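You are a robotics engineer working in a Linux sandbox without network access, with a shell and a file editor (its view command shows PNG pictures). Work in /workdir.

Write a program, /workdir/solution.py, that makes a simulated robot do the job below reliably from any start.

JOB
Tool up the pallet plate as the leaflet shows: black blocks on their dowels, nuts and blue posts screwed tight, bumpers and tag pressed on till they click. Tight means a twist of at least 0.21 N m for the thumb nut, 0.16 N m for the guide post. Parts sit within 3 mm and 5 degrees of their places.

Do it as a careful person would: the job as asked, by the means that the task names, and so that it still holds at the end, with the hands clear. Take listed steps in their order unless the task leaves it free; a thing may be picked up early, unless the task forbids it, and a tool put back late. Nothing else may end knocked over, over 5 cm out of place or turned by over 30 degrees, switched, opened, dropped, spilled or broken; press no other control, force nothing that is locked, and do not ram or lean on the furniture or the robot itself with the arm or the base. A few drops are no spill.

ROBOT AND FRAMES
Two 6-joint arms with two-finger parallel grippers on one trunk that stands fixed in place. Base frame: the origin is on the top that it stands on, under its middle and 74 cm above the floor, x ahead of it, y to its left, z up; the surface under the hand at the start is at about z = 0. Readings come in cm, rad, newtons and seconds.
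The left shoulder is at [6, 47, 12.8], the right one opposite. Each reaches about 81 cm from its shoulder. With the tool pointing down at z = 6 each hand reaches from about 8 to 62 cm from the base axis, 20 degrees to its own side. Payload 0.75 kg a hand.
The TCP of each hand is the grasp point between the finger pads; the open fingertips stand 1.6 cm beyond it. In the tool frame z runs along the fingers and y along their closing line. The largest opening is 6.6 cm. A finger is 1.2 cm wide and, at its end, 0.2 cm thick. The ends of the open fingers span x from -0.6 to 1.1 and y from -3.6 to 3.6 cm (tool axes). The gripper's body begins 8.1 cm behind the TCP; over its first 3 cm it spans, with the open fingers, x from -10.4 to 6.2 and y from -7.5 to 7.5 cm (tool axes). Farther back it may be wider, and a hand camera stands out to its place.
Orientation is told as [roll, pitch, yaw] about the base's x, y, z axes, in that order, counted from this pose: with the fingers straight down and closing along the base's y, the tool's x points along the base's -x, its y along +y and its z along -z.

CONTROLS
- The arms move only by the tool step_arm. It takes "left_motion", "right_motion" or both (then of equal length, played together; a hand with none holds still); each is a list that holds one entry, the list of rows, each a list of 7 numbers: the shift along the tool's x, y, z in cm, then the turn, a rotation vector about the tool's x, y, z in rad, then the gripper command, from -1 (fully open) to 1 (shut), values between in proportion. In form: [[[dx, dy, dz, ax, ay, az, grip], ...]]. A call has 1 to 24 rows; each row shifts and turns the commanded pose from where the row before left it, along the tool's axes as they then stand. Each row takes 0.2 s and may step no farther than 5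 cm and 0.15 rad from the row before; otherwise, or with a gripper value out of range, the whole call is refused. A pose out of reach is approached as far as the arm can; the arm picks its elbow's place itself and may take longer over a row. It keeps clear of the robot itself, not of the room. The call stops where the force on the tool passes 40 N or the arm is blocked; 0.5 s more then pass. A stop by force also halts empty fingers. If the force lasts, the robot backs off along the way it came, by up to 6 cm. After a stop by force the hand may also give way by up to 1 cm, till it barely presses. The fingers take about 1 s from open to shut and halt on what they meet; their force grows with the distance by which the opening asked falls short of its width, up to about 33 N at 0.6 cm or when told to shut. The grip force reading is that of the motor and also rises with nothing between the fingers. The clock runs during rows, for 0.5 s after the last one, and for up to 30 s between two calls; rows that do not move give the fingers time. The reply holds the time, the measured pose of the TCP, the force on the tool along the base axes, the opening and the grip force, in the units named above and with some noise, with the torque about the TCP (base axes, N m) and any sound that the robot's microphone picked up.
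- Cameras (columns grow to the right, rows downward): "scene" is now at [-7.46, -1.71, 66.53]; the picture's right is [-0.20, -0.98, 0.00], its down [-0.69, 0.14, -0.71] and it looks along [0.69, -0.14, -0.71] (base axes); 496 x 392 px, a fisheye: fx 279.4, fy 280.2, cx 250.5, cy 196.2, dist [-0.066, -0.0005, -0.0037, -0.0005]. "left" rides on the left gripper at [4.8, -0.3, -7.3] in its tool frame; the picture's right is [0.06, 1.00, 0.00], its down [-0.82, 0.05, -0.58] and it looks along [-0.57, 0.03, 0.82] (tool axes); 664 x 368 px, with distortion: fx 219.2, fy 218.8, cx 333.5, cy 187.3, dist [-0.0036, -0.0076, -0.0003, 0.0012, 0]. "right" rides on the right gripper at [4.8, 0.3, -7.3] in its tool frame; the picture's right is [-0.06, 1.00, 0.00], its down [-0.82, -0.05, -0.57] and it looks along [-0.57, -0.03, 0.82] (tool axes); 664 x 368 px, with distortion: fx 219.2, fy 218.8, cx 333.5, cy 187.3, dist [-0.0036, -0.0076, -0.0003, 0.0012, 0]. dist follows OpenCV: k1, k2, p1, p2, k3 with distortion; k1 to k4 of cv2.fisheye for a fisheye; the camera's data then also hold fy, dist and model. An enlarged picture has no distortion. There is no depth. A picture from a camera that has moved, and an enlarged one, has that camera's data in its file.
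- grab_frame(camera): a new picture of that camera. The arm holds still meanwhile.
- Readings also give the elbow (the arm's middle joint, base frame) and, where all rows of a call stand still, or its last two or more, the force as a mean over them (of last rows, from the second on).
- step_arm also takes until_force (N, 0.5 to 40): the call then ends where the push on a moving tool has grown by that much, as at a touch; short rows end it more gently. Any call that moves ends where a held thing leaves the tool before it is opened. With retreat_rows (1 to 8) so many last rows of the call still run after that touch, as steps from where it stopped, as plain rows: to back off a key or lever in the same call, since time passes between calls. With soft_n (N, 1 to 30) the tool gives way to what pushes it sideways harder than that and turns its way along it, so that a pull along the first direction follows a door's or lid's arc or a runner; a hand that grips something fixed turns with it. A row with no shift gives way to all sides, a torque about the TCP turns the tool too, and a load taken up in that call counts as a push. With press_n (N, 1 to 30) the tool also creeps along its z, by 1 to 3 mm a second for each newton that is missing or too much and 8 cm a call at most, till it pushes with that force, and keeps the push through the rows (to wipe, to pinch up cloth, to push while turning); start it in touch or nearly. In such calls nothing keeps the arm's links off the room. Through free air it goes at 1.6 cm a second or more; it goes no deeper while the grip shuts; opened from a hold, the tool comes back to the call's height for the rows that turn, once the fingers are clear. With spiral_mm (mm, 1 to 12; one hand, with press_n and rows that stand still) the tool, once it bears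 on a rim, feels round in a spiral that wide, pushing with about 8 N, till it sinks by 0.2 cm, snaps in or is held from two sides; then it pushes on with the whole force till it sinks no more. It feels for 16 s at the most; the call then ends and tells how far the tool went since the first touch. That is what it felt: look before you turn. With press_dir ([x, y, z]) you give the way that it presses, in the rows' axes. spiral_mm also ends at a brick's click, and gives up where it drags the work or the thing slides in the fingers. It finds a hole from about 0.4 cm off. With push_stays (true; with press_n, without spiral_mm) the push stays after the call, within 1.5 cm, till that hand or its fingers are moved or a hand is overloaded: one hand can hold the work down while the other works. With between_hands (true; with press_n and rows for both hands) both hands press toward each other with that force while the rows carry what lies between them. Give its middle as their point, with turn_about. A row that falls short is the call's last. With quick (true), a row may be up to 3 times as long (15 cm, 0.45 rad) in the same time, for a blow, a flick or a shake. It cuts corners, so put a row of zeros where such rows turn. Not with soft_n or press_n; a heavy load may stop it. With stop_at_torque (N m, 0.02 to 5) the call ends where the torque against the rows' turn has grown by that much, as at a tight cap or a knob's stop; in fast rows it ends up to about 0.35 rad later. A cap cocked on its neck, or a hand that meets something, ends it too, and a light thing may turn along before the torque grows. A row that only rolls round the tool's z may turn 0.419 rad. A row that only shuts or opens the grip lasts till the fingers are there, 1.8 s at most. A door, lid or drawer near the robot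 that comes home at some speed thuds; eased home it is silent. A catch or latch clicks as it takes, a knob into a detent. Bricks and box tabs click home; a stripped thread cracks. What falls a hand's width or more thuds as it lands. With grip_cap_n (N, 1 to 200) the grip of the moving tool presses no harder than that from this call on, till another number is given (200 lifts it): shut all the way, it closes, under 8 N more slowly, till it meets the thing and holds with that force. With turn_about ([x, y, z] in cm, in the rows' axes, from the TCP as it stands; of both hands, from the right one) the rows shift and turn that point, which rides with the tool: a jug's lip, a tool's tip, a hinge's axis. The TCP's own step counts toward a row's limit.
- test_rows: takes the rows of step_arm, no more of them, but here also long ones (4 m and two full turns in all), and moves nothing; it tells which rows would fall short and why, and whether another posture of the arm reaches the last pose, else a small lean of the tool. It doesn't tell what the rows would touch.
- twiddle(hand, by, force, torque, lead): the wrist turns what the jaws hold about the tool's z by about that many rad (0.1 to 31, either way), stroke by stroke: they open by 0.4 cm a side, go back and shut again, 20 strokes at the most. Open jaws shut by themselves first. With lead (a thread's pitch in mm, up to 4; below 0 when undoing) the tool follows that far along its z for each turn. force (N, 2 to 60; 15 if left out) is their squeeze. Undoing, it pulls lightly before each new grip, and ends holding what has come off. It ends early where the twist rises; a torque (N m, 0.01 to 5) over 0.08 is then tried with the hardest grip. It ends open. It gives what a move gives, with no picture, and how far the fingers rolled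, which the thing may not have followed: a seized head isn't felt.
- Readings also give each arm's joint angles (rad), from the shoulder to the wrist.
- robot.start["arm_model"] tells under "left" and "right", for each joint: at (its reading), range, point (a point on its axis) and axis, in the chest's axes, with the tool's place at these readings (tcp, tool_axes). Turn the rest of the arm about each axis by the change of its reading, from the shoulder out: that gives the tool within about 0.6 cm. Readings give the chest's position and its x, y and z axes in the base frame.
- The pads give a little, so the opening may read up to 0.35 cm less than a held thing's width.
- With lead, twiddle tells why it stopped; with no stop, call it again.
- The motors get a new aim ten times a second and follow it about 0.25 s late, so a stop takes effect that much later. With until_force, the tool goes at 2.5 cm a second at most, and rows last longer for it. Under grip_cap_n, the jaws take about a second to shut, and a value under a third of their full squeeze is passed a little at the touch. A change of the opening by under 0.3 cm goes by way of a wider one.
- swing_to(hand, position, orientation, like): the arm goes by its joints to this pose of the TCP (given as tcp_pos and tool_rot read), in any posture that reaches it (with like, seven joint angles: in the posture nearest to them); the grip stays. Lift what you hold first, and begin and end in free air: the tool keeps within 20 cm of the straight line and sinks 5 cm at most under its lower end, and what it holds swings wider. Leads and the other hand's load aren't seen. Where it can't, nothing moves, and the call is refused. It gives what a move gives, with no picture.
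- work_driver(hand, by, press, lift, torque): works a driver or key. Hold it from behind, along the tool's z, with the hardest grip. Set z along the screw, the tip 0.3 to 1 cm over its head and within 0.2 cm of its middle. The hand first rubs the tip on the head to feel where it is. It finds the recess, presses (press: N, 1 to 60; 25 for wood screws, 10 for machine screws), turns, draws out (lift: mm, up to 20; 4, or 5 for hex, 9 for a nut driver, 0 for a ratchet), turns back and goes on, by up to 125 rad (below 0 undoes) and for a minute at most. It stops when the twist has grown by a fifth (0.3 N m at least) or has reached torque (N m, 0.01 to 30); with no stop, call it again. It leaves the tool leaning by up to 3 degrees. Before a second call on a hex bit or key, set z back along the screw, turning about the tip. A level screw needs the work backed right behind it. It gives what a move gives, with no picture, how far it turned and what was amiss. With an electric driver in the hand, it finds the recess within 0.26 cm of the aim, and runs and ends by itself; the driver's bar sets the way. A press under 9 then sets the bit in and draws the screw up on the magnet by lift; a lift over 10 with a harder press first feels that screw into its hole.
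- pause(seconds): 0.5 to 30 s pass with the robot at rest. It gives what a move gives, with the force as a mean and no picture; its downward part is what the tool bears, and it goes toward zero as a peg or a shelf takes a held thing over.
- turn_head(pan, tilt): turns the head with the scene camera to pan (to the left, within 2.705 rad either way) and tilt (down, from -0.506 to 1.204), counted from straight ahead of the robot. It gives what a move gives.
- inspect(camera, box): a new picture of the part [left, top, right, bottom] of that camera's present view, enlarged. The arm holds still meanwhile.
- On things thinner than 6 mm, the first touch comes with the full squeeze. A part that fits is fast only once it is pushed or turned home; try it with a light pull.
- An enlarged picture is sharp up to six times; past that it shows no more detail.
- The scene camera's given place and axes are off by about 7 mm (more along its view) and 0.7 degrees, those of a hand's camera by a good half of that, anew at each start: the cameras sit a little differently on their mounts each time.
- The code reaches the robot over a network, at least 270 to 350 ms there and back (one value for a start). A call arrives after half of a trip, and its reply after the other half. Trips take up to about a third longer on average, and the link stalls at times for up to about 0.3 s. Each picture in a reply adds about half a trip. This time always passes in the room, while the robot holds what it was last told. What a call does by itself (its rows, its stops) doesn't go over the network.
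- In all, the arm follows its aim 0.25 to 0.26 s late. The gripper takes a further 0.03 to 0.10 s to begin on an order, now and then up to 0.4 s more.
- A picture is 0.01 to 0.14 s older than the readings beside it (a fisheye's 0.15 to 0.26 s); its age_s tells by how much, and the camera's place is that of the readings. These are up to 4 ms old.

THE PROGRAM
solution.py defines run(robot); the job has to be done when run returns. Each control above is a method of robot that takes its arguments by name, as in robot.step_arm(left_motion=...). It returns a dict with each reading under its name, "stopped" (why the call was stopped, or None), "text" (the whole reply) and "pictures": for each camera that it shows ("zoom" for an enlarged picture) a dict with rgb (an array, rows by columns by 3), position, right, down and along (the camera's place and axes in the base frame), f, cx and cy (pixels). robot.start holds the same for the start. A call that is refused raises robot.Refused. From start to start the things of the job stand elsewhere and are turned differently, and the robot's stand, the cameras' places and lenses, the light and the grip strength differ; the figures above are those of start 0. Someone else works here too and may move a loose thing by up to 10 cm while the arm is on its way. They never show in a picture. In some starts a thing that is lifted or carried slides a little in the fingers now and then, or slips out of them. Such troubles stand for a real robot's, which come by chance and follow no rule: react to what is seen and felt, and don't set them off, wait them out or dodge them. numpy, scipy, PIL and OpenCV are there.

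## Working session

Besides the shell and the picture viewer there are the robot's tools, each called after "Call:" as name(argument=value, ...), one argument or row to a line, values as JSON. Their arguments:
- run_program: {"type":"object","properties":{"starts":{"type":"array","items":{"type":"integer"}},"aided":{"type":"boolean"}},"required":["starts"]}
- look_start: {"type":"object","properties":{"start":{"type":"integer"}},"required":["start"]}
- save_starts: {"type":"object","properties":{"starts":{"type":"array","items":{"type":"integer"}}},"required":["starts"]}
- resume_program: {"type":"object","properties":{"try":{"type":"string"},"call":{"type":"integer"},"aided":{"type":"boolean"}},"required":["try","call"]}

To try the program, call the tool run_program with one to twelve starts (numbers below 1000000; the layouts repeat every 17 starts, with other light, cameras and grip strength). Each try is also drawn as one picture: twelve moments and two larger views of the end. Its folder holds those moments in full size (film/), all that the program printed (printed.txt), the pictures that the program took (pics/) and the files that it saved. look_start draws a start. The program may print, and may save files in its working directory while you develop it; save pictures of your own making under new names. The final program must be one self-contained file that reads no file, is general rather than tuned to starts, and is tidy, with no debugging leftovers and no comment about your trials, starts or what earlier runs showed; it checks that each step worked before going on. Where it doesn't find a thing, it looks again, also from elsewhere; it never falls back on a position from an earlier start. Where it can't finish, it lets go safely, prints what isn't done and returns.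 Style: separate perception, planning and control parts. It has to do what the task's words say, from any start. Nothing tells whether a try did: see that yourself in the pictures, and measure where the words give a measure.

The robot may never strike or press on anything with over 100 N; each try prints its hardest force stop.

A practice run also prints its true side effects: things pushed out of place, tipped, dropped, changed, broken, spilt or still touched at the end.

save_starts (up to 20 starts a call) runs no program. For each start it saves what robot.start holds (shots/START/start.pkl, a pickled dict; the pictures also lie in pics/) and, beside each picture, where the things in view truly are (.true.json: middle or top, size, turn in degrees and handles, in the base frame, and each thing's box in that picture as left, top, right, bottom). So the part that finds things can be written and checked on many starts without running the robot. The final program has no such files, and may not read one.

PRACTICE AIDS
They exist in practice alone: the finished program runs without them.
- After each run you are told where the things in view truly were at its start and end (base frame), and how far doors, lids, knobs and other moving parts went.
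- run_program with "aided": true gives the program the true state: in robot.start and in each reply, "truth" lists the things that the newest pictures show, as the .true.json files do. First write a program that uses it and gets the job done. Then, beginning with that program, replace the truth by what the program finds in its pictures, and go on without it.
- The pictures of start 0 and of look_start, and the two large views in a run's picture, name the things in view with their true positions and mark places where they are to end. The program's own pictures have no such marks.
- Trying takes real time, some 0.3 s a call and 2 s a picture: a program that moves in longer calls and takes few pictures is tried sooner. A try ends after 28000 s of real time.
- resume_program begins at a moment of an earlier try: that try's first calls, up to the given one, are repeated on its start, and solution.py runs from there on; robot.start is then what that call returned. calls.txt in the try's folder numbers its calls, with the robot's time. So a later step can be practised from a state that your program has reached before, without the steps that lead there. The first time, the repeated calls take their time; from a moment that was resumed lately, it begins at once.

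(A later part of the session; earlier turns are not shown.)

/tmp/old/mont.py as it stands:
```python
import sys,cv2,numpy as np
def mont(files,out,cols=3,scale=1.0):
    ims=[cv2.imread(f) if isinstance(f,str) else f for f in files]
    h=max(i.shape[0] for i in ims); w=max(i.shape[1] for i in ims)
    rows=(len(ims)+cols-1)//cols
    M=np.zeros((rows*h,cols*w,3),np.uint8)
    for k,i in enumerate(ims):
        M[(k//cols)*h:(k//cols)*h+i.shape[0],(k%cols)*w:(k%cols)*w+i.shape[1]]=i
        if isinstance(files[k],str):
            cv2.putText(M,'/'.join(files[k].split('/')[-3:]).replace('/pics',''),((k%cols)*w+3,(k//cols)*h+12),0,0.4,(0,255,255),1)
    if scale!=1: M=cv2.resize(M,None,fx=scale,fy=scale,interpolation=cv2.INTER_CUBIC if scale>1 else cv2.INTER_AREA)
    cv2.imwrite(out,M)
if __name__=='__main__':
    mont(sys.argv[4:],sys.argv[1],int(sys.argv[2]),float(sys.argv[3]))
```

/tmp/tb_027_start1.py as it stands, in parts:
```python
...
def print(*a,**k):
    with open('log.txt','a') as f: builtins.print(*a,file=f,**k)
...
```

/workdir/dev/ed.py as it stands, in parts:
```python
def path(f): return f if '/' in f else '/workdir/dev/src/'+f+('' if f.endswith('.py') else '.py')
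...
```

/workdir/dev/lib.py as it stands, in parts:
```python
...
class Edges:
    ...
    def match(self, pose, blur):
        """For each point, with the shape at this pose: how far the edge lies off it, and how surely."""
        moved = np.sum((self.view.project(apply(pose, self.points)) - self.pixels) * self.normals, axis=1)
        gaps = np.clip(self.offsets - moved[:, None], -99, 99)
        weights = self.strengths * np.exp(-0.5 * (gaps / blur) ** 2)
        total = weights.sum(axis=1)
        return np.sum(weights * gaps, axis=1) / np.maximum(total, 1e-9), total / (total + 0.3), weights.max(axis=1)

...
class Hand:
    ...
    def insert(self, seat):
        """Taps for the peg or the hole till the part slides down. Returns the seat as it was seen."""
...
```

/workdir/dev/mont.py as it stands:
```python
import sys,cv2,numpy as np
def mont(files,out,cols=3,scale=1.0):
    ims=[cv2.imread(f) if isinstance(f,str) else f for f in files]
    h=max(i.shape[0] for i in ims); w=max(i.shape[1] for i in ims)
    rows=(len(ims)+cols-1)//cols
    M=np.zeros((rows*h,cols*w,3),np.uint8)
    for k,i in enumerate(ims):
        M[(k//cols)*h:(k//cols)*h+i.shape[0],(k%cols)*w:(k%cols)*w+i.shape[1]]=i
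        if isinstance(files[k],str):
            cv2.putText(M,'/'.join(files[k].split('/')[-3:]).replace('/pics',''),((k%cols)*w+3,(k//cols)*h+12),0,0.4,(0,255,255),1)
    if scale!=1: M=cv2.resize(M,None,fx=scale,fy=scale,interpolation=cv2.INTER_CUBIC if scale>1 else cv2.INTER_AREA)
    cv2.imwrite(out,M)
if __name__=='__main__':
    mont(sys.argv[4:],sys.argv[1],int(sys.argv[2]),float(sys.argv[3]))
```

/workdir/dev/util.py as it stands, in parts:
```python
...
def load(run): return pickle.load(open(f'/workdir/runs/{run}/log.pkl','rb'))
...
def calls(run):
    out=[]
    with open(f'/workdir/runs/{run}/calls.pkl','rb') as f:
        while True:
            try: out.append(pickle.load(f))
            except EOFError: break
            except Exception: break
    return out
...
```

View /workdir/runs/029_start9/film.png

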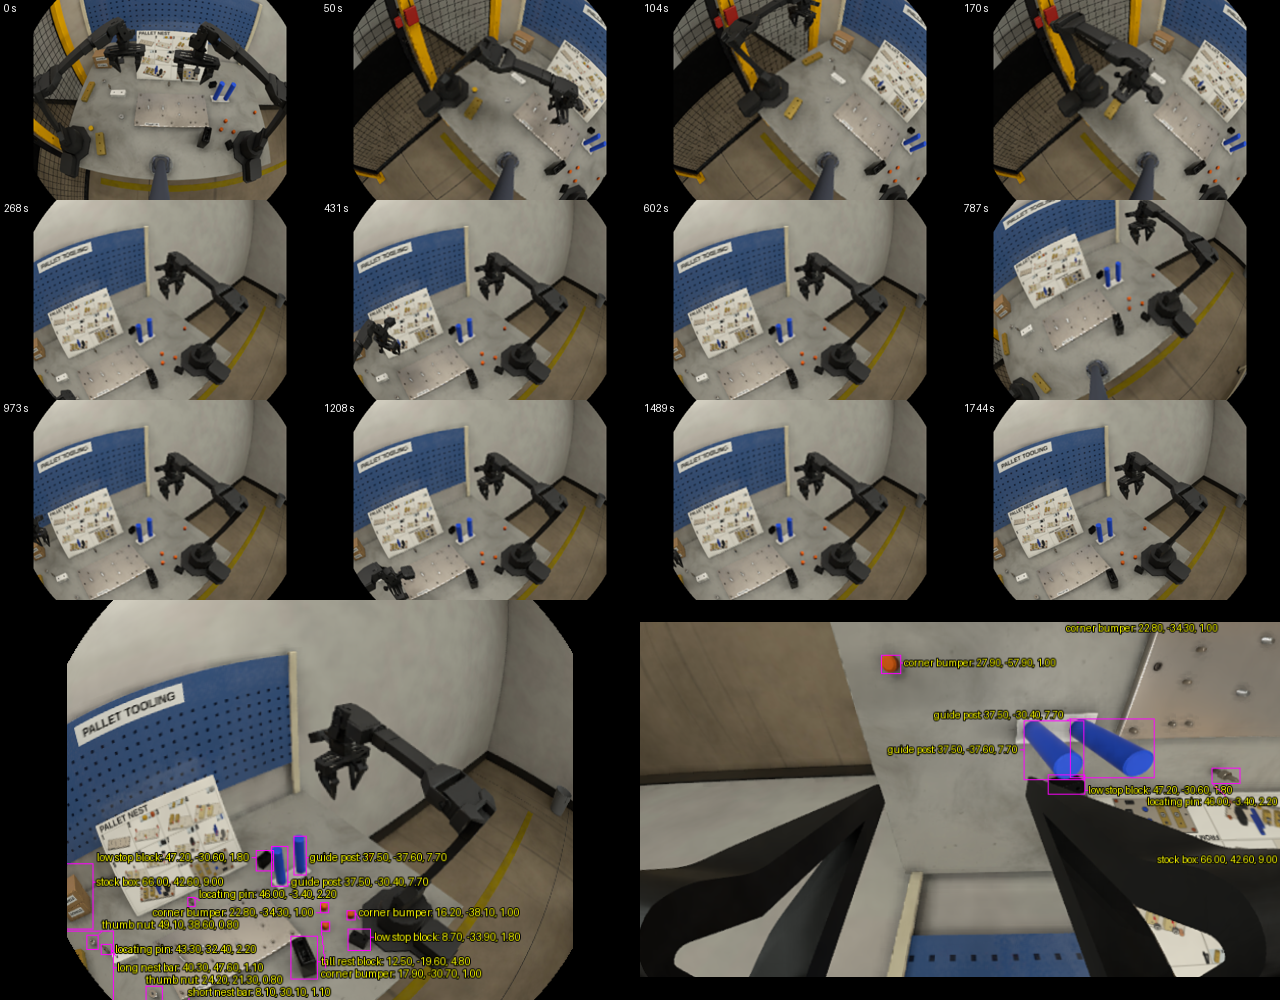

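```bash
cd /workdir; cat > dev/t17.py <<'E'
import sys; sys.path.insert(0,'dev')
from util import *
import pickle
run,name=sys.argv[1:3]; f=open(f'runs/{run}/calls.pkl','rb'); last=None; n=-1
while True:
    try: c=pickle.load(f); n+=1
    except Exception: break
    t=c[2].get('truth') or []
    t=t['things'] if isinstance(t,dict) else t
    for th in t:
        if name in th['name']:
            key=str(th.get('middle'))
            if key!=last or len(sys.argv)>3: print(n,c[0],c[1].get('camera'),c[2].get('t'),{k:v for k,v in th.items() if k not in('name','handles')})
            last=key
E
python3 dev/t17.py 029_start9 "data tag" all | cut -c1-220 | head -30
```

```text
0 start None 0.0 {'centre': [16.1, 37.9, 0.6], 'size': [3.0, 3.0, 1.2], 'yaw': -122.0, 'tilt': 0, 'foot_top_z': [0.0, 1.2]}
1 swing_to None 2.1 {'centre': [16.1, 37.9, 0.6], 'size': [3.0, 3.0, 1.2], 'yaw': -122.0, 'tilt': 0, 'foot_top_z': [0.0, 1.2]}
2 swing_to None 4.5 {'centre': [16.1, 37.9, 0.6], 'size': [3.0, 3.0, 1.2], 'yaw': -122.0, 'tilt': 0, 'foot_top_z': [0.0, 1.2]}
3 turn_head None 5.9 {'centre': [16.1, 37.9, 0.6], 'size': [3.0, 3.0, 1.2], 'yaw': -122.0, 'tilt': 0, 'foot_top_z': [0.0, 1.2]}
4 inspect scene None {'centre': [16.1, 37.9, 0.6], 'size': [3.0, 3.0, 1.2], 'yaw': -122.0, 'tilt': 0, 'foot_top_z': [0.0, 1.2]}
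5 turn_head None 8.4 {'centre': [16.1, 37.9, 0.6], 'size': [3.0, 3.0, 1.2], 'yaw': -122.0, 'tilt': 0, 'foot_top_z': [0.0, 1.2]}
6 inspect scene None {'centre': [16.1, 37.9, 0.6], 'size': [3.0, 3.0, 1.2], 'yaw': -122.0, 'tilt': 0, 'foot_top_z': [0.0, 1.2]}
7 turn_head None 11.6 {'centre': [16.1, 37.9, 0.6], 'size': [3.0, 3.0, 1.2], 'yaw': -122.0, 'tilt': 0, 'foot_top_z': [0.0, 1.2]}
8 inspect scene None {'centre': [16.1, 37.9, 0.6], 'size': [3.0, 3.0, 1.2], 'yaw': -122.0, 'tilt': 0, 'foot_top_z': [0.0, 1.2]}
9 turn_head None 14.7 {'centre': [16.1, 37.9, 0.6], 'size': [3.0, 3.0, 1.2], 'yaw': -122.0, 'tilt': 0, 'foot_top_z': [0.0, 1.2]}
10 inspect scene None {'centre': [16.1, 37.9, 0.6], 'size': [3.0, 3.0, 1.2], 'yaw': -122.0, 'tilt': 0, 'foot_top_z': [0.0, 1.2]}
11 turn_head None 17.8 {'centre': [16.1, 37.9, 0.6], 'size': [3.0, 3.0, 1.2], 'yaw': -122.0, 'tilt': 0, 'foot_top_z': [0.0, 1.2]}
12 inspect scene None {'centre': [16.1, 37.9, 0.6], 'size': [3.0, 3.0, 1.2], 'yaw': -122.0, 'tilt': 0, 'foot_top_z': [0.0, 1.2]}
13 turn_head None 20.8 {'centre': [16.1, 37.9, 0.6], 'size': [3.0, 3.0, 1.2], 'yaw': -122.0, 'tilt': 0, 'foot_top_z': [0.0, 1.2]}
14 inspect scene None {'centre': [16.1, 37.9, 0.6], 'size': [3.0, 3.0, 1.2], 'yaw': -122.0, 'tilt': 0, 'foot_top_z': [0.0, 1.2]}
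15 turn_head None 23.4 {'centre': [16.1, 37.9, 0.6], 'size': [3.0, 3.0, 1.2], 'yaw': -122.0, 'tilt': 0, 'foot_top_z': [0.0, 1.2]}
16 inspect scene None {'centre': [16.1, 37.9, 0.6], 'size': [3.0, 3.0, 1.2], 'yaw': -122.0, 'tilt': 0, 'foot_top_z': [0.0, 1.2]}
17 turn_head None 26.8 {'centre': [16.1, 37.9, 0.6], 'size': [3.0, 3.0, 1.2], 'yaw': -122.0, 'tilt': 0, 'foot_top_z': [0.0, 1.2]}
18 inspect scene None {'centre': [16.1, 37.9, 0.6], 'size': [3.0, 3.0, 1.2], 'yaw': -122.0, 'tilt': 0, 'foot_top_z': [0.0, 1.2]}
19 turn_head None 30.0 {'centre': [16.1, 37.9, 0.6], 'size': [3.0, 3.0, 1.2], 'yaw': -122.0, 'tilt': 0, 'foot_top_z': [0.0, 1.2]}
20 inspect scene None {'centre': [16.1, 37.9, 0.6], 'size': [3.0, 3.0, 1.2], 'yaw': -122.0, 'tilt': 0, 'foot_top_z': [0.0, 1.2]}
21 swing_to None 33.9 {'centre': [16.1, 37.9, 0.6], 'size': [3.0, 3.0, 1.2], 'yaw': -122.0, 'tilt': 0, 'foot_top_z': [0.0, 1.2]}
22 step_arm None 34.9 {'centre': [16.1, 37.9, 0.6], 'size': [3.0, 3.0, 1.2], 'yaw': -122.0, 'tilt': 0, 'foot_top_z': [0.0, 1.2]}
23 inspect left None {'centre': [16.1, 37.9, 0.6], 'size': [3.0, 3.0, 1.2], 'yaw': -122.0, 'tilt': 0, 'foot_top_z': [0.0, 1.2]}
24 inspect left None {'centre': [16.1, 37.9, 0.6], 'size': [3.0, 3.0, 1.2], 'yaw': -122.0, 'tilt': 0, 'foot_top_z': [0.0, 1.2]}
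25 swing_to None 39.1 {'centre': [16.1, 37.9, 0.6], 'size': [3.0, 3.0, 1.2], 'yaw': -122.0, 'tilt': 0, 'foot_top_z': [0.0, 1.2]}
26 step_arm None 40.2 {'centre': [16.1, 37.9, 0.6], 'size': [3.0, 3.0, 1.2], 'yaw': -122.0, 'tilt': 0, 'foot_top_z': [0.0, 1.2]}
27 inspect left None {'centre': [16.1, 37.9, 0.6], 'size': [3.0, 3.0, 1.2], 'yaw': -122.0, 'tilt': 0, 'foot_top_z': [0.0, 1.2]}
28 swing_to None 44.1 {'centre': [16.1, 37.9, 0.6], 'size': [3.0, 3.0, 1.2], 'yaw': -122.0, 'tilt': 0, 'foot_top_z': [0.0, 1.2]}
29 step_arm None 45.2 {'centre': [16.1, 37.9, 0.6], 'size': [3.0, 3.0, 1.2], 'yaw': -122.0, 'tilt': 0, 'foot_top_z': [0.0, 1.2]}Traceback (most recent call last):
  File "/workdir/dev/t17.py", line 13, in <module>
    if key!=last or len(sys.argv)>3: print(n,c[0],c[1].get('camera'),c[2].get('t'),{k:v for k,v in th.items() if k not in('name','handles')})
                                     ~~~~~^^^^^^^^^^^^^^^^^^^^^^^^^^^^^^^^^^^^^^^^^^^^^^^^^^^^^^^^^^^^^^^^^^^^^^^^^^^^^^^^^^^^^^^^^^^^^^^^^^^
BrokenPipeError: [Errno 32] Broken pipe
```

View /workdir/view/a.png

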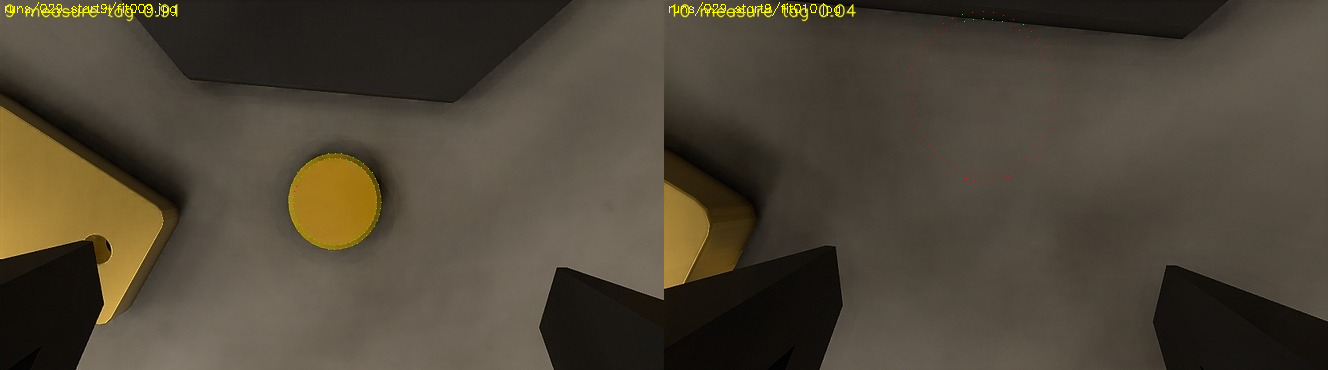

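```bash
cd /workdir; sed -i "s/th.get('middle')/th.get('centre')/" dev/t17.py; python3 dev/t17.py 029_start9 "data tag" | cut -c1-220 | head; python3 dev/t17.py 029_start9 "data tag" all | awk '$1>55' | cut -c1-100 | awk '{print $1,$2,$3}' | grep inspect | head -20 | tr '\n' ';'; python3 dev/t17.py 029_start29 "tall rest" | cut -c1-220 | tail -3
```

```text
0 start None 0.0 {'centre': [16.1, 37.9, 0.6], 'size': [3.0, 3.0, 1.2], 'yaw': -122.0, 'tilt': 0, 'foot_top_z': [0.0, 1.2]}
59 step_arm None 99.5 {'centre': [12.7, 42.3, 0.6], 'size': [3.0, 3.0, 1.2], 'yaw': -98.0, 'tilt': 0, 'foot_top_z': [0.0, 1.2]}
60 inspect left None {'centre': [10.8, 44.7, 0.6], 'size': [3.0, 3.0, 1.2], 'yaw': -96.0, 'tilt': 0, 'foot_top_z': [0.0, 1.2]}
56 inspect left;57 inspect left;60 inspect left;63 inspect scene;65 inspect left;67 inspect left;69 inspect left;71 inspect left;73 inspect left;75 inspect left;77 inspect left;80 inspect scene;82 inspect scene;84 inspect scene;86 inspect scene;88 inspect scene;90 inspect scene;92 inspect scene;94 inspect left;96 inspect left;696 step_arm None 1194.3 {'centre': [24.9, -18.5, 5.6], 'size': [7.2, 3.6, 9.6], 'yaw': -130.0, 'tilt': 81, 'foot_top_z': [1.2, 9.9]}
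697 step_arm None 1195.3 {'centre': [24.9, -18.4, 5.5], 'size': [7.2, 3.6, 9.6], 'yaw': -130.0, 'tilt': 81, 'foot_top_z': [1.2, 9.9]}
698 step_arm None 1197.6 {'centre': [24.9, -18.5, 5.1], 'size': [7.2, 3.6, 9.6], 'yaw': 170.0, 'tilt': 90, 'foot_top_z': [1.1, 9.1]}
```

```bash
cd /workdir; for r in 020 021 022 023 029 027; do for d in runs/${r}_start*; do awk -v d=${d#runs/} '/^==/{k=$2" "$3} /^DROP/{drop=1} /^A setback.*(left the fingers|left the tool|not closed)/{if(!drop && k!=lk)print d,k,substr($0,12,60); drop=0; lk=k}' $d/log.txt; done; done | sed 's/\[ *[0-9.]*//'; ls -d runs/02[012379]_* | wc -l
```

```text
023_start35 nut  the arm was stopped in row 8 (left hand): the held thing lef
023_start50 low block the arm was stopped in row 11 (right hand): the held thing l
029_start1 nut  it has left the fingers.
029_start29 tall block the arm was stopped in row 1 (right hand): the held thing le
029_start38 nut  it has left the fingers.
027_start12 nut  the fingers have not closed on it.
027_start5 nut  the arm was stopped in row 5 (left hand): the held thing lef
56
```

```bash
cd /workdir; for s in 38 1; do awk '/^== nut/{p=1} /^== pin/{p=0} p' runs/029_start$s/log.txt | grep -B9 -A8 -m1 "left the fingers" | sed 's/np.float64//g; s/array//g' | cut -c1-190; echo; done; grep -B12 -m1 "a pose is out" runs/029_start21/log.txt | cut -c1-190;  grep -B6 -A8 -m1 "cannot be brought" runs/029_start28/log.txt | cut -c1-190
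```

```text
== nut [30.068  9.475  3.4  ] t 737.4
   fetch nut [((0, 0), ([43.9, 25.3, -0. ]))] 2.07 2.07
     track nut 0.55 [-0.1 -0.2]
     track pin 0.62 [-0.1 -0.1]
  #86 measure nut score 0.64 n 154 moved [-0.5  0.1  0.2] [0.  0.1 0. ]
   [435 test_rows t=None]  every row is in reach
   plan left nut [43.8 25.1  0. ] 2.07 2.07 [0.05 0.01 1.95 0.   0.   0.26] barred 0
  #87 measure nut score 0.48 n 172 moved [-0.4 -0.6  2.2] [-0.   0.1  0. ]
      sink [0.1 0.7 7.4] [0.3 0.6 5.2] [-0.1  0.5  2. ] [-0.3  0.5 -0.4] F 2.9 t 755.9
A setback: it has left the fingers.
   [446 step_arm t=760.3]  stopped in row 1: the held thing left the tool; RESET
  #88 examine nut score 0.70 n 166 moved [ 0. -0. -0.] [0. 0. 0.]
  #89 examine nut score 0.55 n 168 moved [ 0.4 -0.1  0.1] [ 0.  0. -0.]
  #90 examine nut score 0.57 n 168 moved [-0.7 -0.2 -0.4] [ 0.1 -0.2  0. ]
   examined nut [((0, 0), (1.0), 165, (0.56)), ((0, 0), (-0.0), 165, (0.56)), ((0, 0), (-0.0), 164, (0.56)), ((0, 0), (2.6), 161, (0.56)), ((0, 0), (2.1), 157, (0.55)), ((0, 0), (1.1), 153, 
   fetch nut [((0, 0), ([44.1, 24.9,  0.2]))] 2.05 2.05
     track nut 0.52 [-0.2 -0.1]
     track pin 0.68 [ 0. -0.]

     track pin 0.67 [ 0.1 -0.1]
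  #95 measure nut score 0.59 n 166 moved [ 0.6  0.3 -0.4] [-0.   0.1  0. ]
   [459 test_rows t=None]  every row is in reach
   plan left nut [12.1  7.9 -0. ] 1.95 1.92 [ 0.05 -0.01  1.95  0.    0.   -0.26] barred 0
  #96 measure nut score 0.46 n 172 moved [0.2 1.4 1. ] [0.1 0.1 0. ]
      sink [-0.  -0.2  7. ] [0.1 0.1 3.7] [-0.1 -0.1  2.1] [-0.   0.5 -0.4] F 4.3 t 783.9
  #97 held nut score 0.66 n 131 moved [ 0.1 -0.1  0.1] [0.2 0.9 0. ]
     grasp [-0.061 -0.007  1.802] [-0.6  0.3] 2.61
A setback: it cannot be brought to its seat as it is held.
A setback: it has left the fingers.
   [474 step_arm t=797.7]  stopped in row 1: the held thing left the tool; RESET
  #98 examine nut score 0.00 n 119 moved [ 0. -0. -0.] [ 0.  -0.  -0.2]
  #99 examine nut score 0.00 n 87 moved [ 0.1 -0.2  0.1] [0.  0.1 0.2]
  #100 examine nut score 0.01 n 131 moved [ 0.1 -0.3  0.2] [0.  0.1 0.1]
   examined nut [((0, 1), (-1.7), -111, (0.0)), ((0, 1), (-1.9), -112, (0.0)), ((0, 0), (1.0), -145, (0.0)), ((0, 0), (-0.0), -146, (0.0)), ((0, 0), (0.0), -146, (0.0)), ((0, 0), (1.6), -146
   seek ['nut'] [] 838.3
      ? nut (0, 1) [ 57 123] 2.0 0.27 104 [20.6 12.6  1.2]
      ? nut (0, 0) [309 306] 2.0 0.46 120 [ 7.  -5.5  0. ]

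     track post 0.73 [0.1 0.7]
  #145 measure post score 0.69 n 177 moved [ 0.1  0.3 -0.2] [ 0.1 -0.2  0. ]
   [720 test_rows t=None]  every row is in reach
   plan right post [ 37.8 -27.2   0.8] 2.1 2.1 [0.03 0.04 8.6  0.   0.   1.05] barred 0
  #146 measure post score 0.78 n 175 moved [-1.1 -0.9  0.1] [ 0.2 -0.1 -0. ]
      sink [-0.3  0.5  7.4] [-0.5  0.3  2.8] [ 0.6 -0.2  1.2] [-0.4 -0.6 -0.4] F 2.8 t 1269.5
  #147 held post score 0.46 n 84 moved [ 0.3 -0.3 -0. ] [ 0.  -0.5  0. ]
     grasp [-0.061 -0.042  8.536] [0.5 0.3] 2.85
  #148 held post score 0.55 n 78 moved [-0.  -0.1 -0. ] [ 0.2 -0.5 -0. ]
     grasp [-0.054 -0.054  8.539] [1.  0.4] 2.85
  #149 plate score 0.59 n 986 moved [ 0.2  0.8 -0. ] [-0.2 -0.   0.1]
  #150 target score 0.59 n 142 moved [0.5 0.4 0. ] [-0. -0.  0.]
A setback: a pose is out of reach.
   [381 test_rows t=None]  every row is in reach
   plan left nut [20.5 45.4  0.1] 1.2 1.23 [0.05 0.   1.95 0.   0.   0.  ] barred 0
  #80 measure nut score 0.40 n 176 moved [-0.1 -0.   1.2] [ 0.  0. -0.]
      sink [-3.8  0.3  6.4] [-0.3 -0.1  3. ] [-0.3  0.1  0.8] [ 0.5  0.1 -1.5] F 0.7 t 691.4
  #81 held nut score 0.48 n 133 moved [-0.5  0.3 -0.6] [-0.   2.4  0. ]
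     grasp [0.126 0.026 1.824] [-2.6 -0. ] 2.64
A setback: it cannot be brought to its seat as it is held.
  #82 held nut score 0.58 n 133 moved [ 0.2  0.3 -0.2] [ 0.4 -0.3 -0. ]
     grasp [0.091 0.025 1.848] [-2.   0.1] 2.64
      sink [ 0.2  1.4 15.6] [ 0.1  0.5 12.6] [ 0.1  0.3 10. ] [ 0.3 -0.1  8.7] [ 0.2 -1.3  8.6] F 12.7 t 713.5
   fetch nut [((0, 0), array([11. ,  7.9,  0. ]))] 1.98 1.98
     track nut 0.58 [0.1 0.1]
  #84 measure nut score 0.52 n 166 moved [0.4 0.3 0.8] [-0.  0.  0.]
   [408 test_rows t=None]  every row is in reach
   plan left nut [11.2  8.   0.1] 1.98 2.01 [ 0.02 -0.04  1.95  0.    0.   -1.05] barred 0
```

```bash
cd /workdir; cat > dev/t18.py <<'E'
import re,glob,numpy as np
for f in sorted(glob.glob('runs/02[012379]_*/log.txt')):
    last=None; k=''; ev=[]
    for l in open(f):
        if l.startswith('=='): k=l.split()[1]
        if l.startswith(('   plan','   tap','   first','      sink','A setback','DROP')) : last=None if not l.startswith('      sink') or 1 else last; 
        m=re.match(r' +grasp \[(.*?)\] \[(.*?)\]',l)
        if m:
            g=np.array(m[1].split(),float); a=np.array(m[2].split(),float)
            if last is not None and (np.abs(g-last[0]).max()>0.15 or np.abs(a-last[1]).max()>3.5): ev.append('%s d=%s a=%s'%(k,((g-last[0])*10).round(1),(a-last[1]).round(0)))
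            last=g,a
    if ev: print(f.split('/')[1],'; '.join(ev)[:400])
E
python3 dev/t18.py; grep -A12 -m1 "^== tall" runs/029_start29/log.txt | cut -c1-200;  grep -A16 -m1 "^== tall" runs/027_start2/log.txt | cut -c1-200
```

```text
020_start0 pin d=[-0.3  0.2  1.5] a=[-0. -1.]; low d=[-1.3  0.1  3.6] a=[-2. -0.]; post d=[ 0.3 -0.1  5.5] a=[-0.  0.]
020_start1 tag d=[0.1 0.  2.4] a=[-1. -0.]
021_start1 nut d=[0.2 0.  1.5] a=[-2.  0.]; low d=[-5.7  0.5  4.2] a=[14. -0.]; post d=[0.2 0.4 2.9] a=[ 0. -0.]
021_start11 long d=[-2.7  0.   2.8] a=[8. 0.]
021_start5 short d=[-2.9 -0.  -1.7] a=[18. -0.]
021_start6 low d=[0.3 0.1 2.3] a=[-1. -0.]
021_start7 bumper d=[ 0.4 -0.  -1.6] a=[-2.  0.]; tall d=[1.1 0.5 3.2] a=[-1. -0.]
022_start9 bumper d=[-0.6 -0.1  1.6] a=[-1.  0.]
023_start35 short d=[0.7 0.1 5.8] a=[-0.  0.]
023_start36 bumper d=[ 0.6 -0.  -1.6] a=[ 1. -0.]
023_start37 low d=[-1.6  0.1 -0.1] a=[ 2. -0.]
023_start39 short d=[-2.8  0.1 -2. ] a=[19. -0.]
023_start40 low d=[0.1 0.  2. ] a=[-1. -0.]; tall d=[0.5 0.7 3. ] a=[-0. -0.]
023_start41 short d=[ 0.3 -0.1  2.5] a=[-2.  0.]; tall d=[0.8 0.7 4.6] a=[-1. -0.]
023_start45 tall d=[ 0.2 -0.1  2.5] a=[-0.  0.]
023_start49 low d=[ 1.8  0.1 -1.2] a=[-1. -0.]
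023_start50 short d=[0.1 0.1 4.9] a=[-2.  0.]
027_start0 tag d=[13.2  0.3 -8.5] a=[-80.  -1.]
027_start11 pin d=[21.   0.1 10.1] a=[-82.  -0.]
027_start12 post d=[65.1  0.3 26.9] a=[-79.  -0.]; post d=[ 61.9  -0.2 -35.3] a=[-80.  -0.]; post d=[66.5 -0.1 23.2] a=[-79.   0.]
027_start16 pin d=[21.8 -0.1  7.9] a=[-81.   0.]; low d=[ 2.   0.1 -0.1] a=[-3.  0.]; post d=[ 0.1  0.1 -1.5] a=[1. 0.]
027_start2 pin d=[-21.5   0.1   9.9] a=[81.  0.]; tall d=[ 0.3  0.1 -2. ] a=[0. 0.]
027_start5 bumper d=[14.2 -0.1 -2.6] a=[-81.   1.]; short d=[-2.4 -0.1 -2.2] a=[17. -0.]
027_start8 pin d=[22.5  0.   4.5] a=[-78.  -0.]
029_start1 nut d=[-14.7   0.1   5.3] a=[81. -0.]; nut d=[15.   0.1 -6.7] a=[-81.   0.]
029_start28 long d=[-0.7 -0.7  5.4] a=[11.  0.]
029_start29 long d=[-0.1  0.1  2.8] a=[-0. -0.]
029_start5 short d=[-2.7 -0.  -1.7] a=[18. -0.]
== tall block [ 28.604 -17.431   1.2  ] t 1153.0
   fetch tall block [((0, 0), array([ 5.7, -8.8,  0. ]))] 1.17 1.17
     track tall block 0.63 [-0. -0.]
  #138 measure tall block score 0.67 n 270 moved [0.1 0.2 0. ] [-0.1  0.1 -0.1]
   [673 test_rows t=None]  every row is in reach
   plan right tall block [ 5.7 -8.8  0. ] 1.17 1.14 [0.   0.   7.2  0.   0.   3.14] barred 0
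  #139 measure tall block score 0.64 n 316 moved [ 1.  -0.2 -1. ] [-0.2 -0.2  0. ]
      sink [-0.1  0.3  6.6] [ 0.2 -0.8  3.9] [0.3 0.1 2.2] [ 0.3 -0.2 -0.5] F 3.8 t 1171.4
  #140 held tall block score 0.28 n 289 moved [ 8.8 -3.9 -1.6] [-2.9 -6.6  0.1]
     grasp [-0.977 -0.009  7.212] [7.1 0.1] 3.53
  #141 held tall block score 0.17 n 268 moved [-2.   0.1 -5.4] [-0.1  4.4 -0.1]
     grasp [-0.977 -0.009  7.212] [7.1 0.1] 3.57
  #142 plate score 0.69 n 233 moved [0.8 1.3 0.7] [-0.  -0.1  0. ]
== tall block [24.844 -8.422  1.2  ] t 1345.5
   fetch tall block [((0, 0), array([ 12.5, -24.5,   0. ]))] 2.0 2.0
     track tall block 0.73 [0.5 0.1]
  #161 measure tall block score 0.71 n 289 moved [ 0.3  0.3 -1.6] [ 0.2 -0.4 -0. ]
   [748 test_rows t=None]  every row is in reach
   plan right tall block [ 13.1 -24.4  -0.2] 2.0 2.0 [0.  0.  7.2 0.  0.  0. ] barred 0
  #162 measure tall block score 0.62 n 316 moved [-0.  -1.3  1. ] [-0.1 -0.3 -0.2]
      sink [-0.5 -0.7  6.1] [-0.1 -0.   3.7] [0.2 0.1 1.8] [ 0.1  0.6 -0.1] F 4.5 t 1363.1
  #163 held tall block score 0.58 n 266 moved [-0.5  0.1  1.1] [ 0.1 -0.1  0.1]
     grasp [-0.058  0.01   7.017] [-0.1  0.3] 3.56
DROP tall block from [ 20.4 -13.1   4.8]
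  #164 held tall block score 0.22 n 245 moved [5.8 9.  4.1] [ 5.7 -3.8  0.3]
     grasp [-0.058  0.01   7.017] [-0.1  0.3] 3.52
  #165 held tall block score 0.24 n 229 moved [10.3 -0.7  6.6] [-0.3 -7.6 -0.2]
     grasp [-0.058  0.01   7.017] [-0.1  0.3] 3.5
  #166 plate score 0.58 n 246 moved [-0.7 -0.  -0.3] [ 0.1 -0.2  0.2]
  #167 target score 0.60 n 136 moved [ 0.  0. -0.] [ 0.  0. -0.]
```

```bash
cd /workdir; grep -A24 -m1 "^== tall" runs/029_start29/log.txt | tail -12 | cut -c1-200; grep -h -A14 "^== tall" runs/02[379]_*/log.txt | grep "held tall" | awk '{print $6}' | sort | tr '\n' ' '; python3 dev/mont.py view/a.png 2 1 runs/029_start29/fit139.jpg runs/029_start29/fit140.jpg runs/029_start29/fit141.jpg runs/029_start29/fit14[2].jpg; grep -n "def find_held" -A22 dev/src/40_find.py
```

```text
  #143 target score 0.72 n 153 moved [ 0. -0.  0.] [ 0. -0.  0.]
   [696 step_arm t=1194.3]  stopped in row 1: the held thing left the tool; RESET
A setback: the arm was stopped in row 1 (right hand): the held thing left the tool; the commanded pose is now the measured one.
  #144 examine tall block score 0.36 n 268 moved [ 0.2 -2.7 -0.5] [-1.9  0.  -1.1]
  #145 examine tall block score 0.35 n 146 moved [-0. -0.  0.] [-0.  0.  0.]
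  #146 examine tall block score 0.25 n 329 moved [-0.   0.6 -0.1] [ 0.4 -0.1 -0.7]
   examined tall block [((0, 1), np.float64(-0.1), -15, np.float64(0.1)), ((0, 1), np.float64(-0.0), -37, np.float64(0.01)), ((0, 1), np.float64(-0.0), -46, np.float64(0.01)), ((1, 1), np.float64(1.5)
   seek ['tall block'] [] 1223.1
      ? post (0, 0) [417   9] 1.19 0.81 70 [ 36.9 -30.2   0.7]
      ? low block (0, 0) [366 249] 1.38 0.42 148 [ 24.8 -21.7   1.3]
      ? tall block (0, 0) [366 249] 1.14 0.31 220 [ 21.7 -16.2   1.2]
      ? tall block (0, 1) [366 249] 1.15 0.46 211 [ 22.9 -17.9   1.2]
0.17 0.22 0.24 0.28 0.40 0.40 0.42 0.43 0.44 0.45 0.45 0.45 0.45 0.45 0.45 0.46 0.46 0.46 0.46 0.46 0.47 0.48 0.48 0.48 0.48 0.48 0.48 0.48 0.48 0.49 0.49 0.49 0.49 0.49 0.50 0.50 0.50 0.50 0.50 0.51 0.51 0.51 0.52 0.52 0.52 0.52 0.53 0.54 0.54 0.56 0.58 0.58 0.59 0.59 0.60 104:def find_held(view, shape, pose, tool):
105-    """A part between the fingers: it may have slid along the pads, or turned about their closing line."""
106-    pivot = tool @ pose_of((0.3, 0, 0.8))
107-    spread = np.r_[0.3, 0.04, 0.3, 0.008, 0.06, 0.008]
108-    best = fit_shape([view], shape, pose, spread, pivot, reach=view.focal / 50)
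109-    if best.score < 0.45:
110-        slips = [pose_of((x, 0, z), (0, turn, 0)) for x, z, turn in
111-                 itertools.product((-0.3, 0.3), (-0.3, 0.3, 0.8), (-0.3, -0.1, 0.1, 0.3))]
112-        rival = max((fit_shape([view], shape, pivot @ slip @ inverse(pivot) @ pose, spread, pivot, reach=view.focal / 50)
113-                     for slip in slips), key=merit)
114-        if merit(rival) > 1.15 * merit(best):
115-            return rival
116-    return best
117-
118-
119-def find_seat(wide, close, world, seat, targets, pose, held):
120-    """A seat as the hand's camera sees it: by the plate with all that is on it, and then by the
121-    seat's own pegs or holes, which are one shape with its pose."""
122-    guesses = [pose] + [guess for _, guess in candidates(close, targets, [pose], 0.6, 2)]
123-    fit = max((fit_shape([wide, close], world.assembly(), guess @ inverse(pose) @ world.plate,
124-                         np.r_[0.2, 0.2, 0.12, [0.005] * 3], pose_of(seat[:3, 3]), [held], wide.focal / 50)
125-               for guess in guesses), key=merit)
126-    show('plate', wide, fit, world.assembly(), world.plate, seat, [held])  # dbg
```

View /workdir/view/a.png

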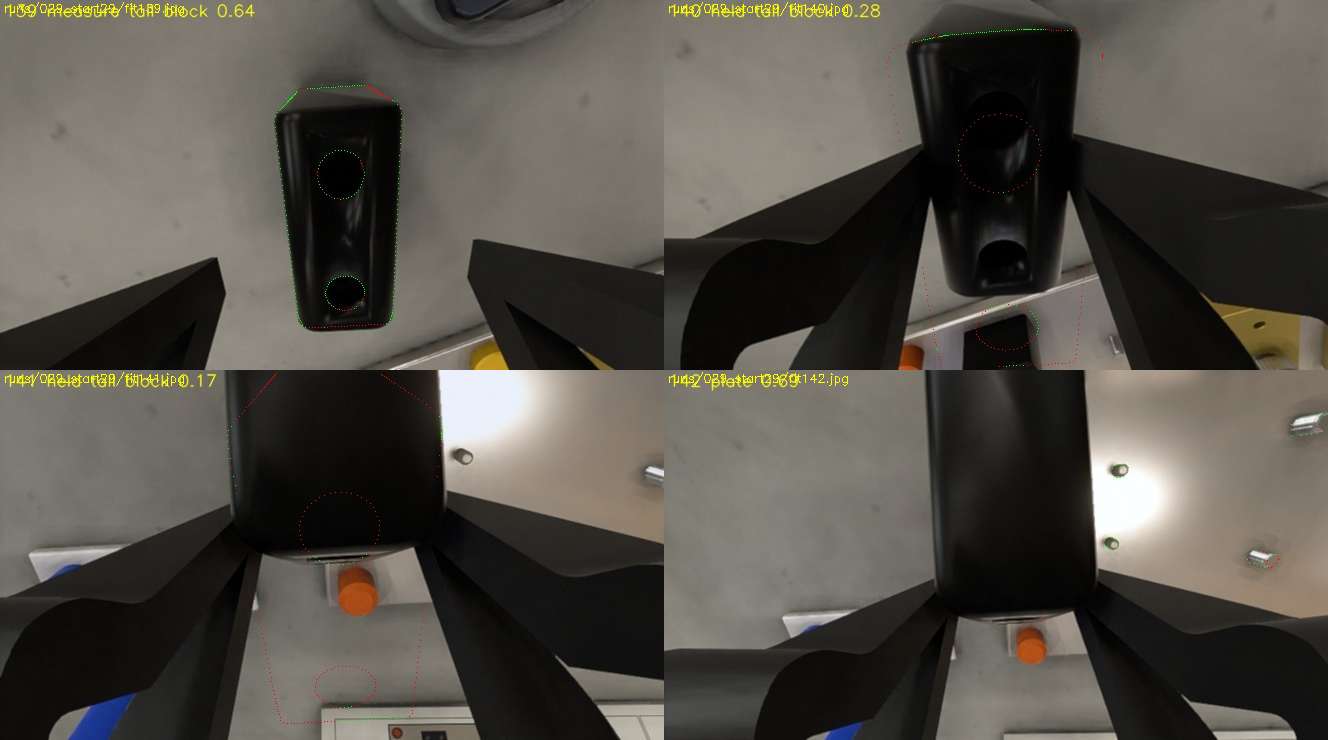

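```bash
cd /workdir; cat > dev/t19.py <<'E'
import sys; sys.path.insert(0,'dev')
from util import *
import pickle
run,name,a,b=sys.argv[1],sys.argv[2],int(sys.argv[3]),int(sys.argv[4]); hand=sys.argv[5]; f=open(f'runs/{run}/calls.pkl','rb'); n=-1
while n<b:
    c=pickle.load(f); n+=1
    if n<a: continue
    r=c[2]; t=r.get('truth') or []; t=t['things'] if isinstance(t,dict) else t
    th=[(x['centre'],x['yaw'],x['tilt']) for x in t if name in x['name']]
    if 't' in r: print(n,c[0][:5],len(c[1].get(hand+'_motion',[[]])[0]),r['t'],r[hand+'_tcp_pos'],np.round(r[hand+'_tool_rot'],2),r[hand+'_contact_force'],r[hand+'_width'],r[hand+'_grasp_force'],th)
E
python3 dev/t19.py 029_start29 "tall rest" 676 698 right
```

```text
676 step_ 7 1165.7 [6.21, -8.91, 9.0] [-0.    0.03 -0.4 ] [1.0, -0.7, 3.1] 5.41 0.0 [([6.7, -8.9, 4.8], 157.0, 0)]
677 swing 0 1166.7 [6.22, -9.0, 8.97] [-0.01  0.03 -0.41] [-0.8, 0.3, -3.0] 5.41 0.0 [([6.7, -8.9, 4.8], 157.0, 0)]
678 step_ 4 1168.4 [6.25, -8.86, 7.78] [ 0.    0.03 -0.42] [0.2, 1.2, 2.8] 5.41 0.0 [([6.7, -8.9, 4.8], 157.0, 0)]
679 step_ 1 1169.4 [6.28, -8.96, 7.51] [-0.    0.03 -0.42] [0.4, 1.7, 3.4] 5.41 0.0 [([6.7, -8.9, 4.8], 157.0, 0)]
680 step_ 1 1170.4 [6.29, -8.88, 7.34] [ 0.    0.03 -0.42] [0.1, 1.7, 3.8] 5.41 0.1 [([6.7, -8.9, 4.8], 157.0, 0)]
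681 step_ 1 1171.4 [6.29, -8.91, 7.07] [ 0.    0.03 -0.42] [0.5, 2.1, 3.8] 5.41 0.1 [([6.7, -8.9, 4.8], 157.0, 0)]
682 step_ 1 1172.8 [6.25, -8.87, 6.97] [ 0.    0.03 -0.42] [-0.4, 3.1, 7.0] 3.56 33.1 [([6.7, -8.9, 4.8], 157.0, 0)]
683 step_ 5 1174.7 [6.18, -8.91, 9.53] [-0.01  0.03 -0.42] [-0.4, -0.9, -8.7] 3.53 12.7 [([6.7, -8.9, 4.8], 157.0, 1)]
685 step_ 13 1180.2 [30.99, -23.3, 11.56] [ 0.03  0.14 -0.01] [0.1, 0.6, -1.1] 3.57 32.3 [([27.7, -23.5, 8.3], -180.0, 62)]
687 step_ 1 1182.5 [30.94, -23.34, 11.53] [ 0.03  0.14 -0.01] [-0.8, 0.5, -1.4] 3.57 32.7 [([27.6, -23.6, 8.3], 180.0, 62)]
690 step_ 5 1187.7 [29.5, -18.02, 11.28] [ 0.01  0.14 -0.02] [-4.9, -11.5, -4.3] 3.67 32.9 [([26.1, -18.9, 7.8], 175.0, 60)]
691 swing 0 1188.7 [29.33, -17.69, 11.38] [ 0.02  0.14 -0.01] [-0.5, -4.2, -7.1] 3.69 33.1 [([26.2, -18.8, 7.4], 176.0, 53)]
692 step_ 4 1190.3 [29.42, -17.61, 10.42] [ 0.02  0.14 -0.01] [2.7, -1.3, 2.6] 3.67 32.8 [([25.8, -18.8, 6.8], 179.0, 62)]
693 step_ 1 1191.3 [29.25, -17.64, 10.08] [ 0.02  0.14 -0.01] [3.8, -2.3, 3.9] 3.68 33.0 [([25.5, -18.9, 6.6], 179.0, 65)]
694 step_ 1 1192.3 [29.26, -17.56, 9.82] [ 0.03  0.15 -0.01] [0.3, -3.9, 5.5] 3.7 33.4 [([25.4, -18.9, 6.5], 180.0, 68)]
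695 step_ 1 1193.4 [29.36, -16.52, 9.74] [ 0.08  0.14 -0.02] [8.5, 3.0, 2.1] 1.05 10.6 [([24.8, -18.7, 5.8], -131.0, 77)]
696 step_ 1 1194.3 [29.35, -16.6, 9.76] [ 0.08  0.14 -0.03] [-1.8, -1.5, -0.7] 0.02 26.2 [([24.9, -18.5, 5.6], -130.0, 81)]
697 step_ 1 1195.3 [29.37, -16.61, 9.76] [ 0.08  0.14 -0.02] [-0.8, -0.9, 0.1] 0.02 25.9 [([24.9, -18.4, 5.5], -130.0, 81)]
698 step_ 7 1197.6 [29.36, -16.64, 16.85] [ 0.07  0.15 -0.02] [0.8, 0.2, -6.0] 0.02 25.5 [([24.9, -18.5, 5.1], 170.0, 90)]
```

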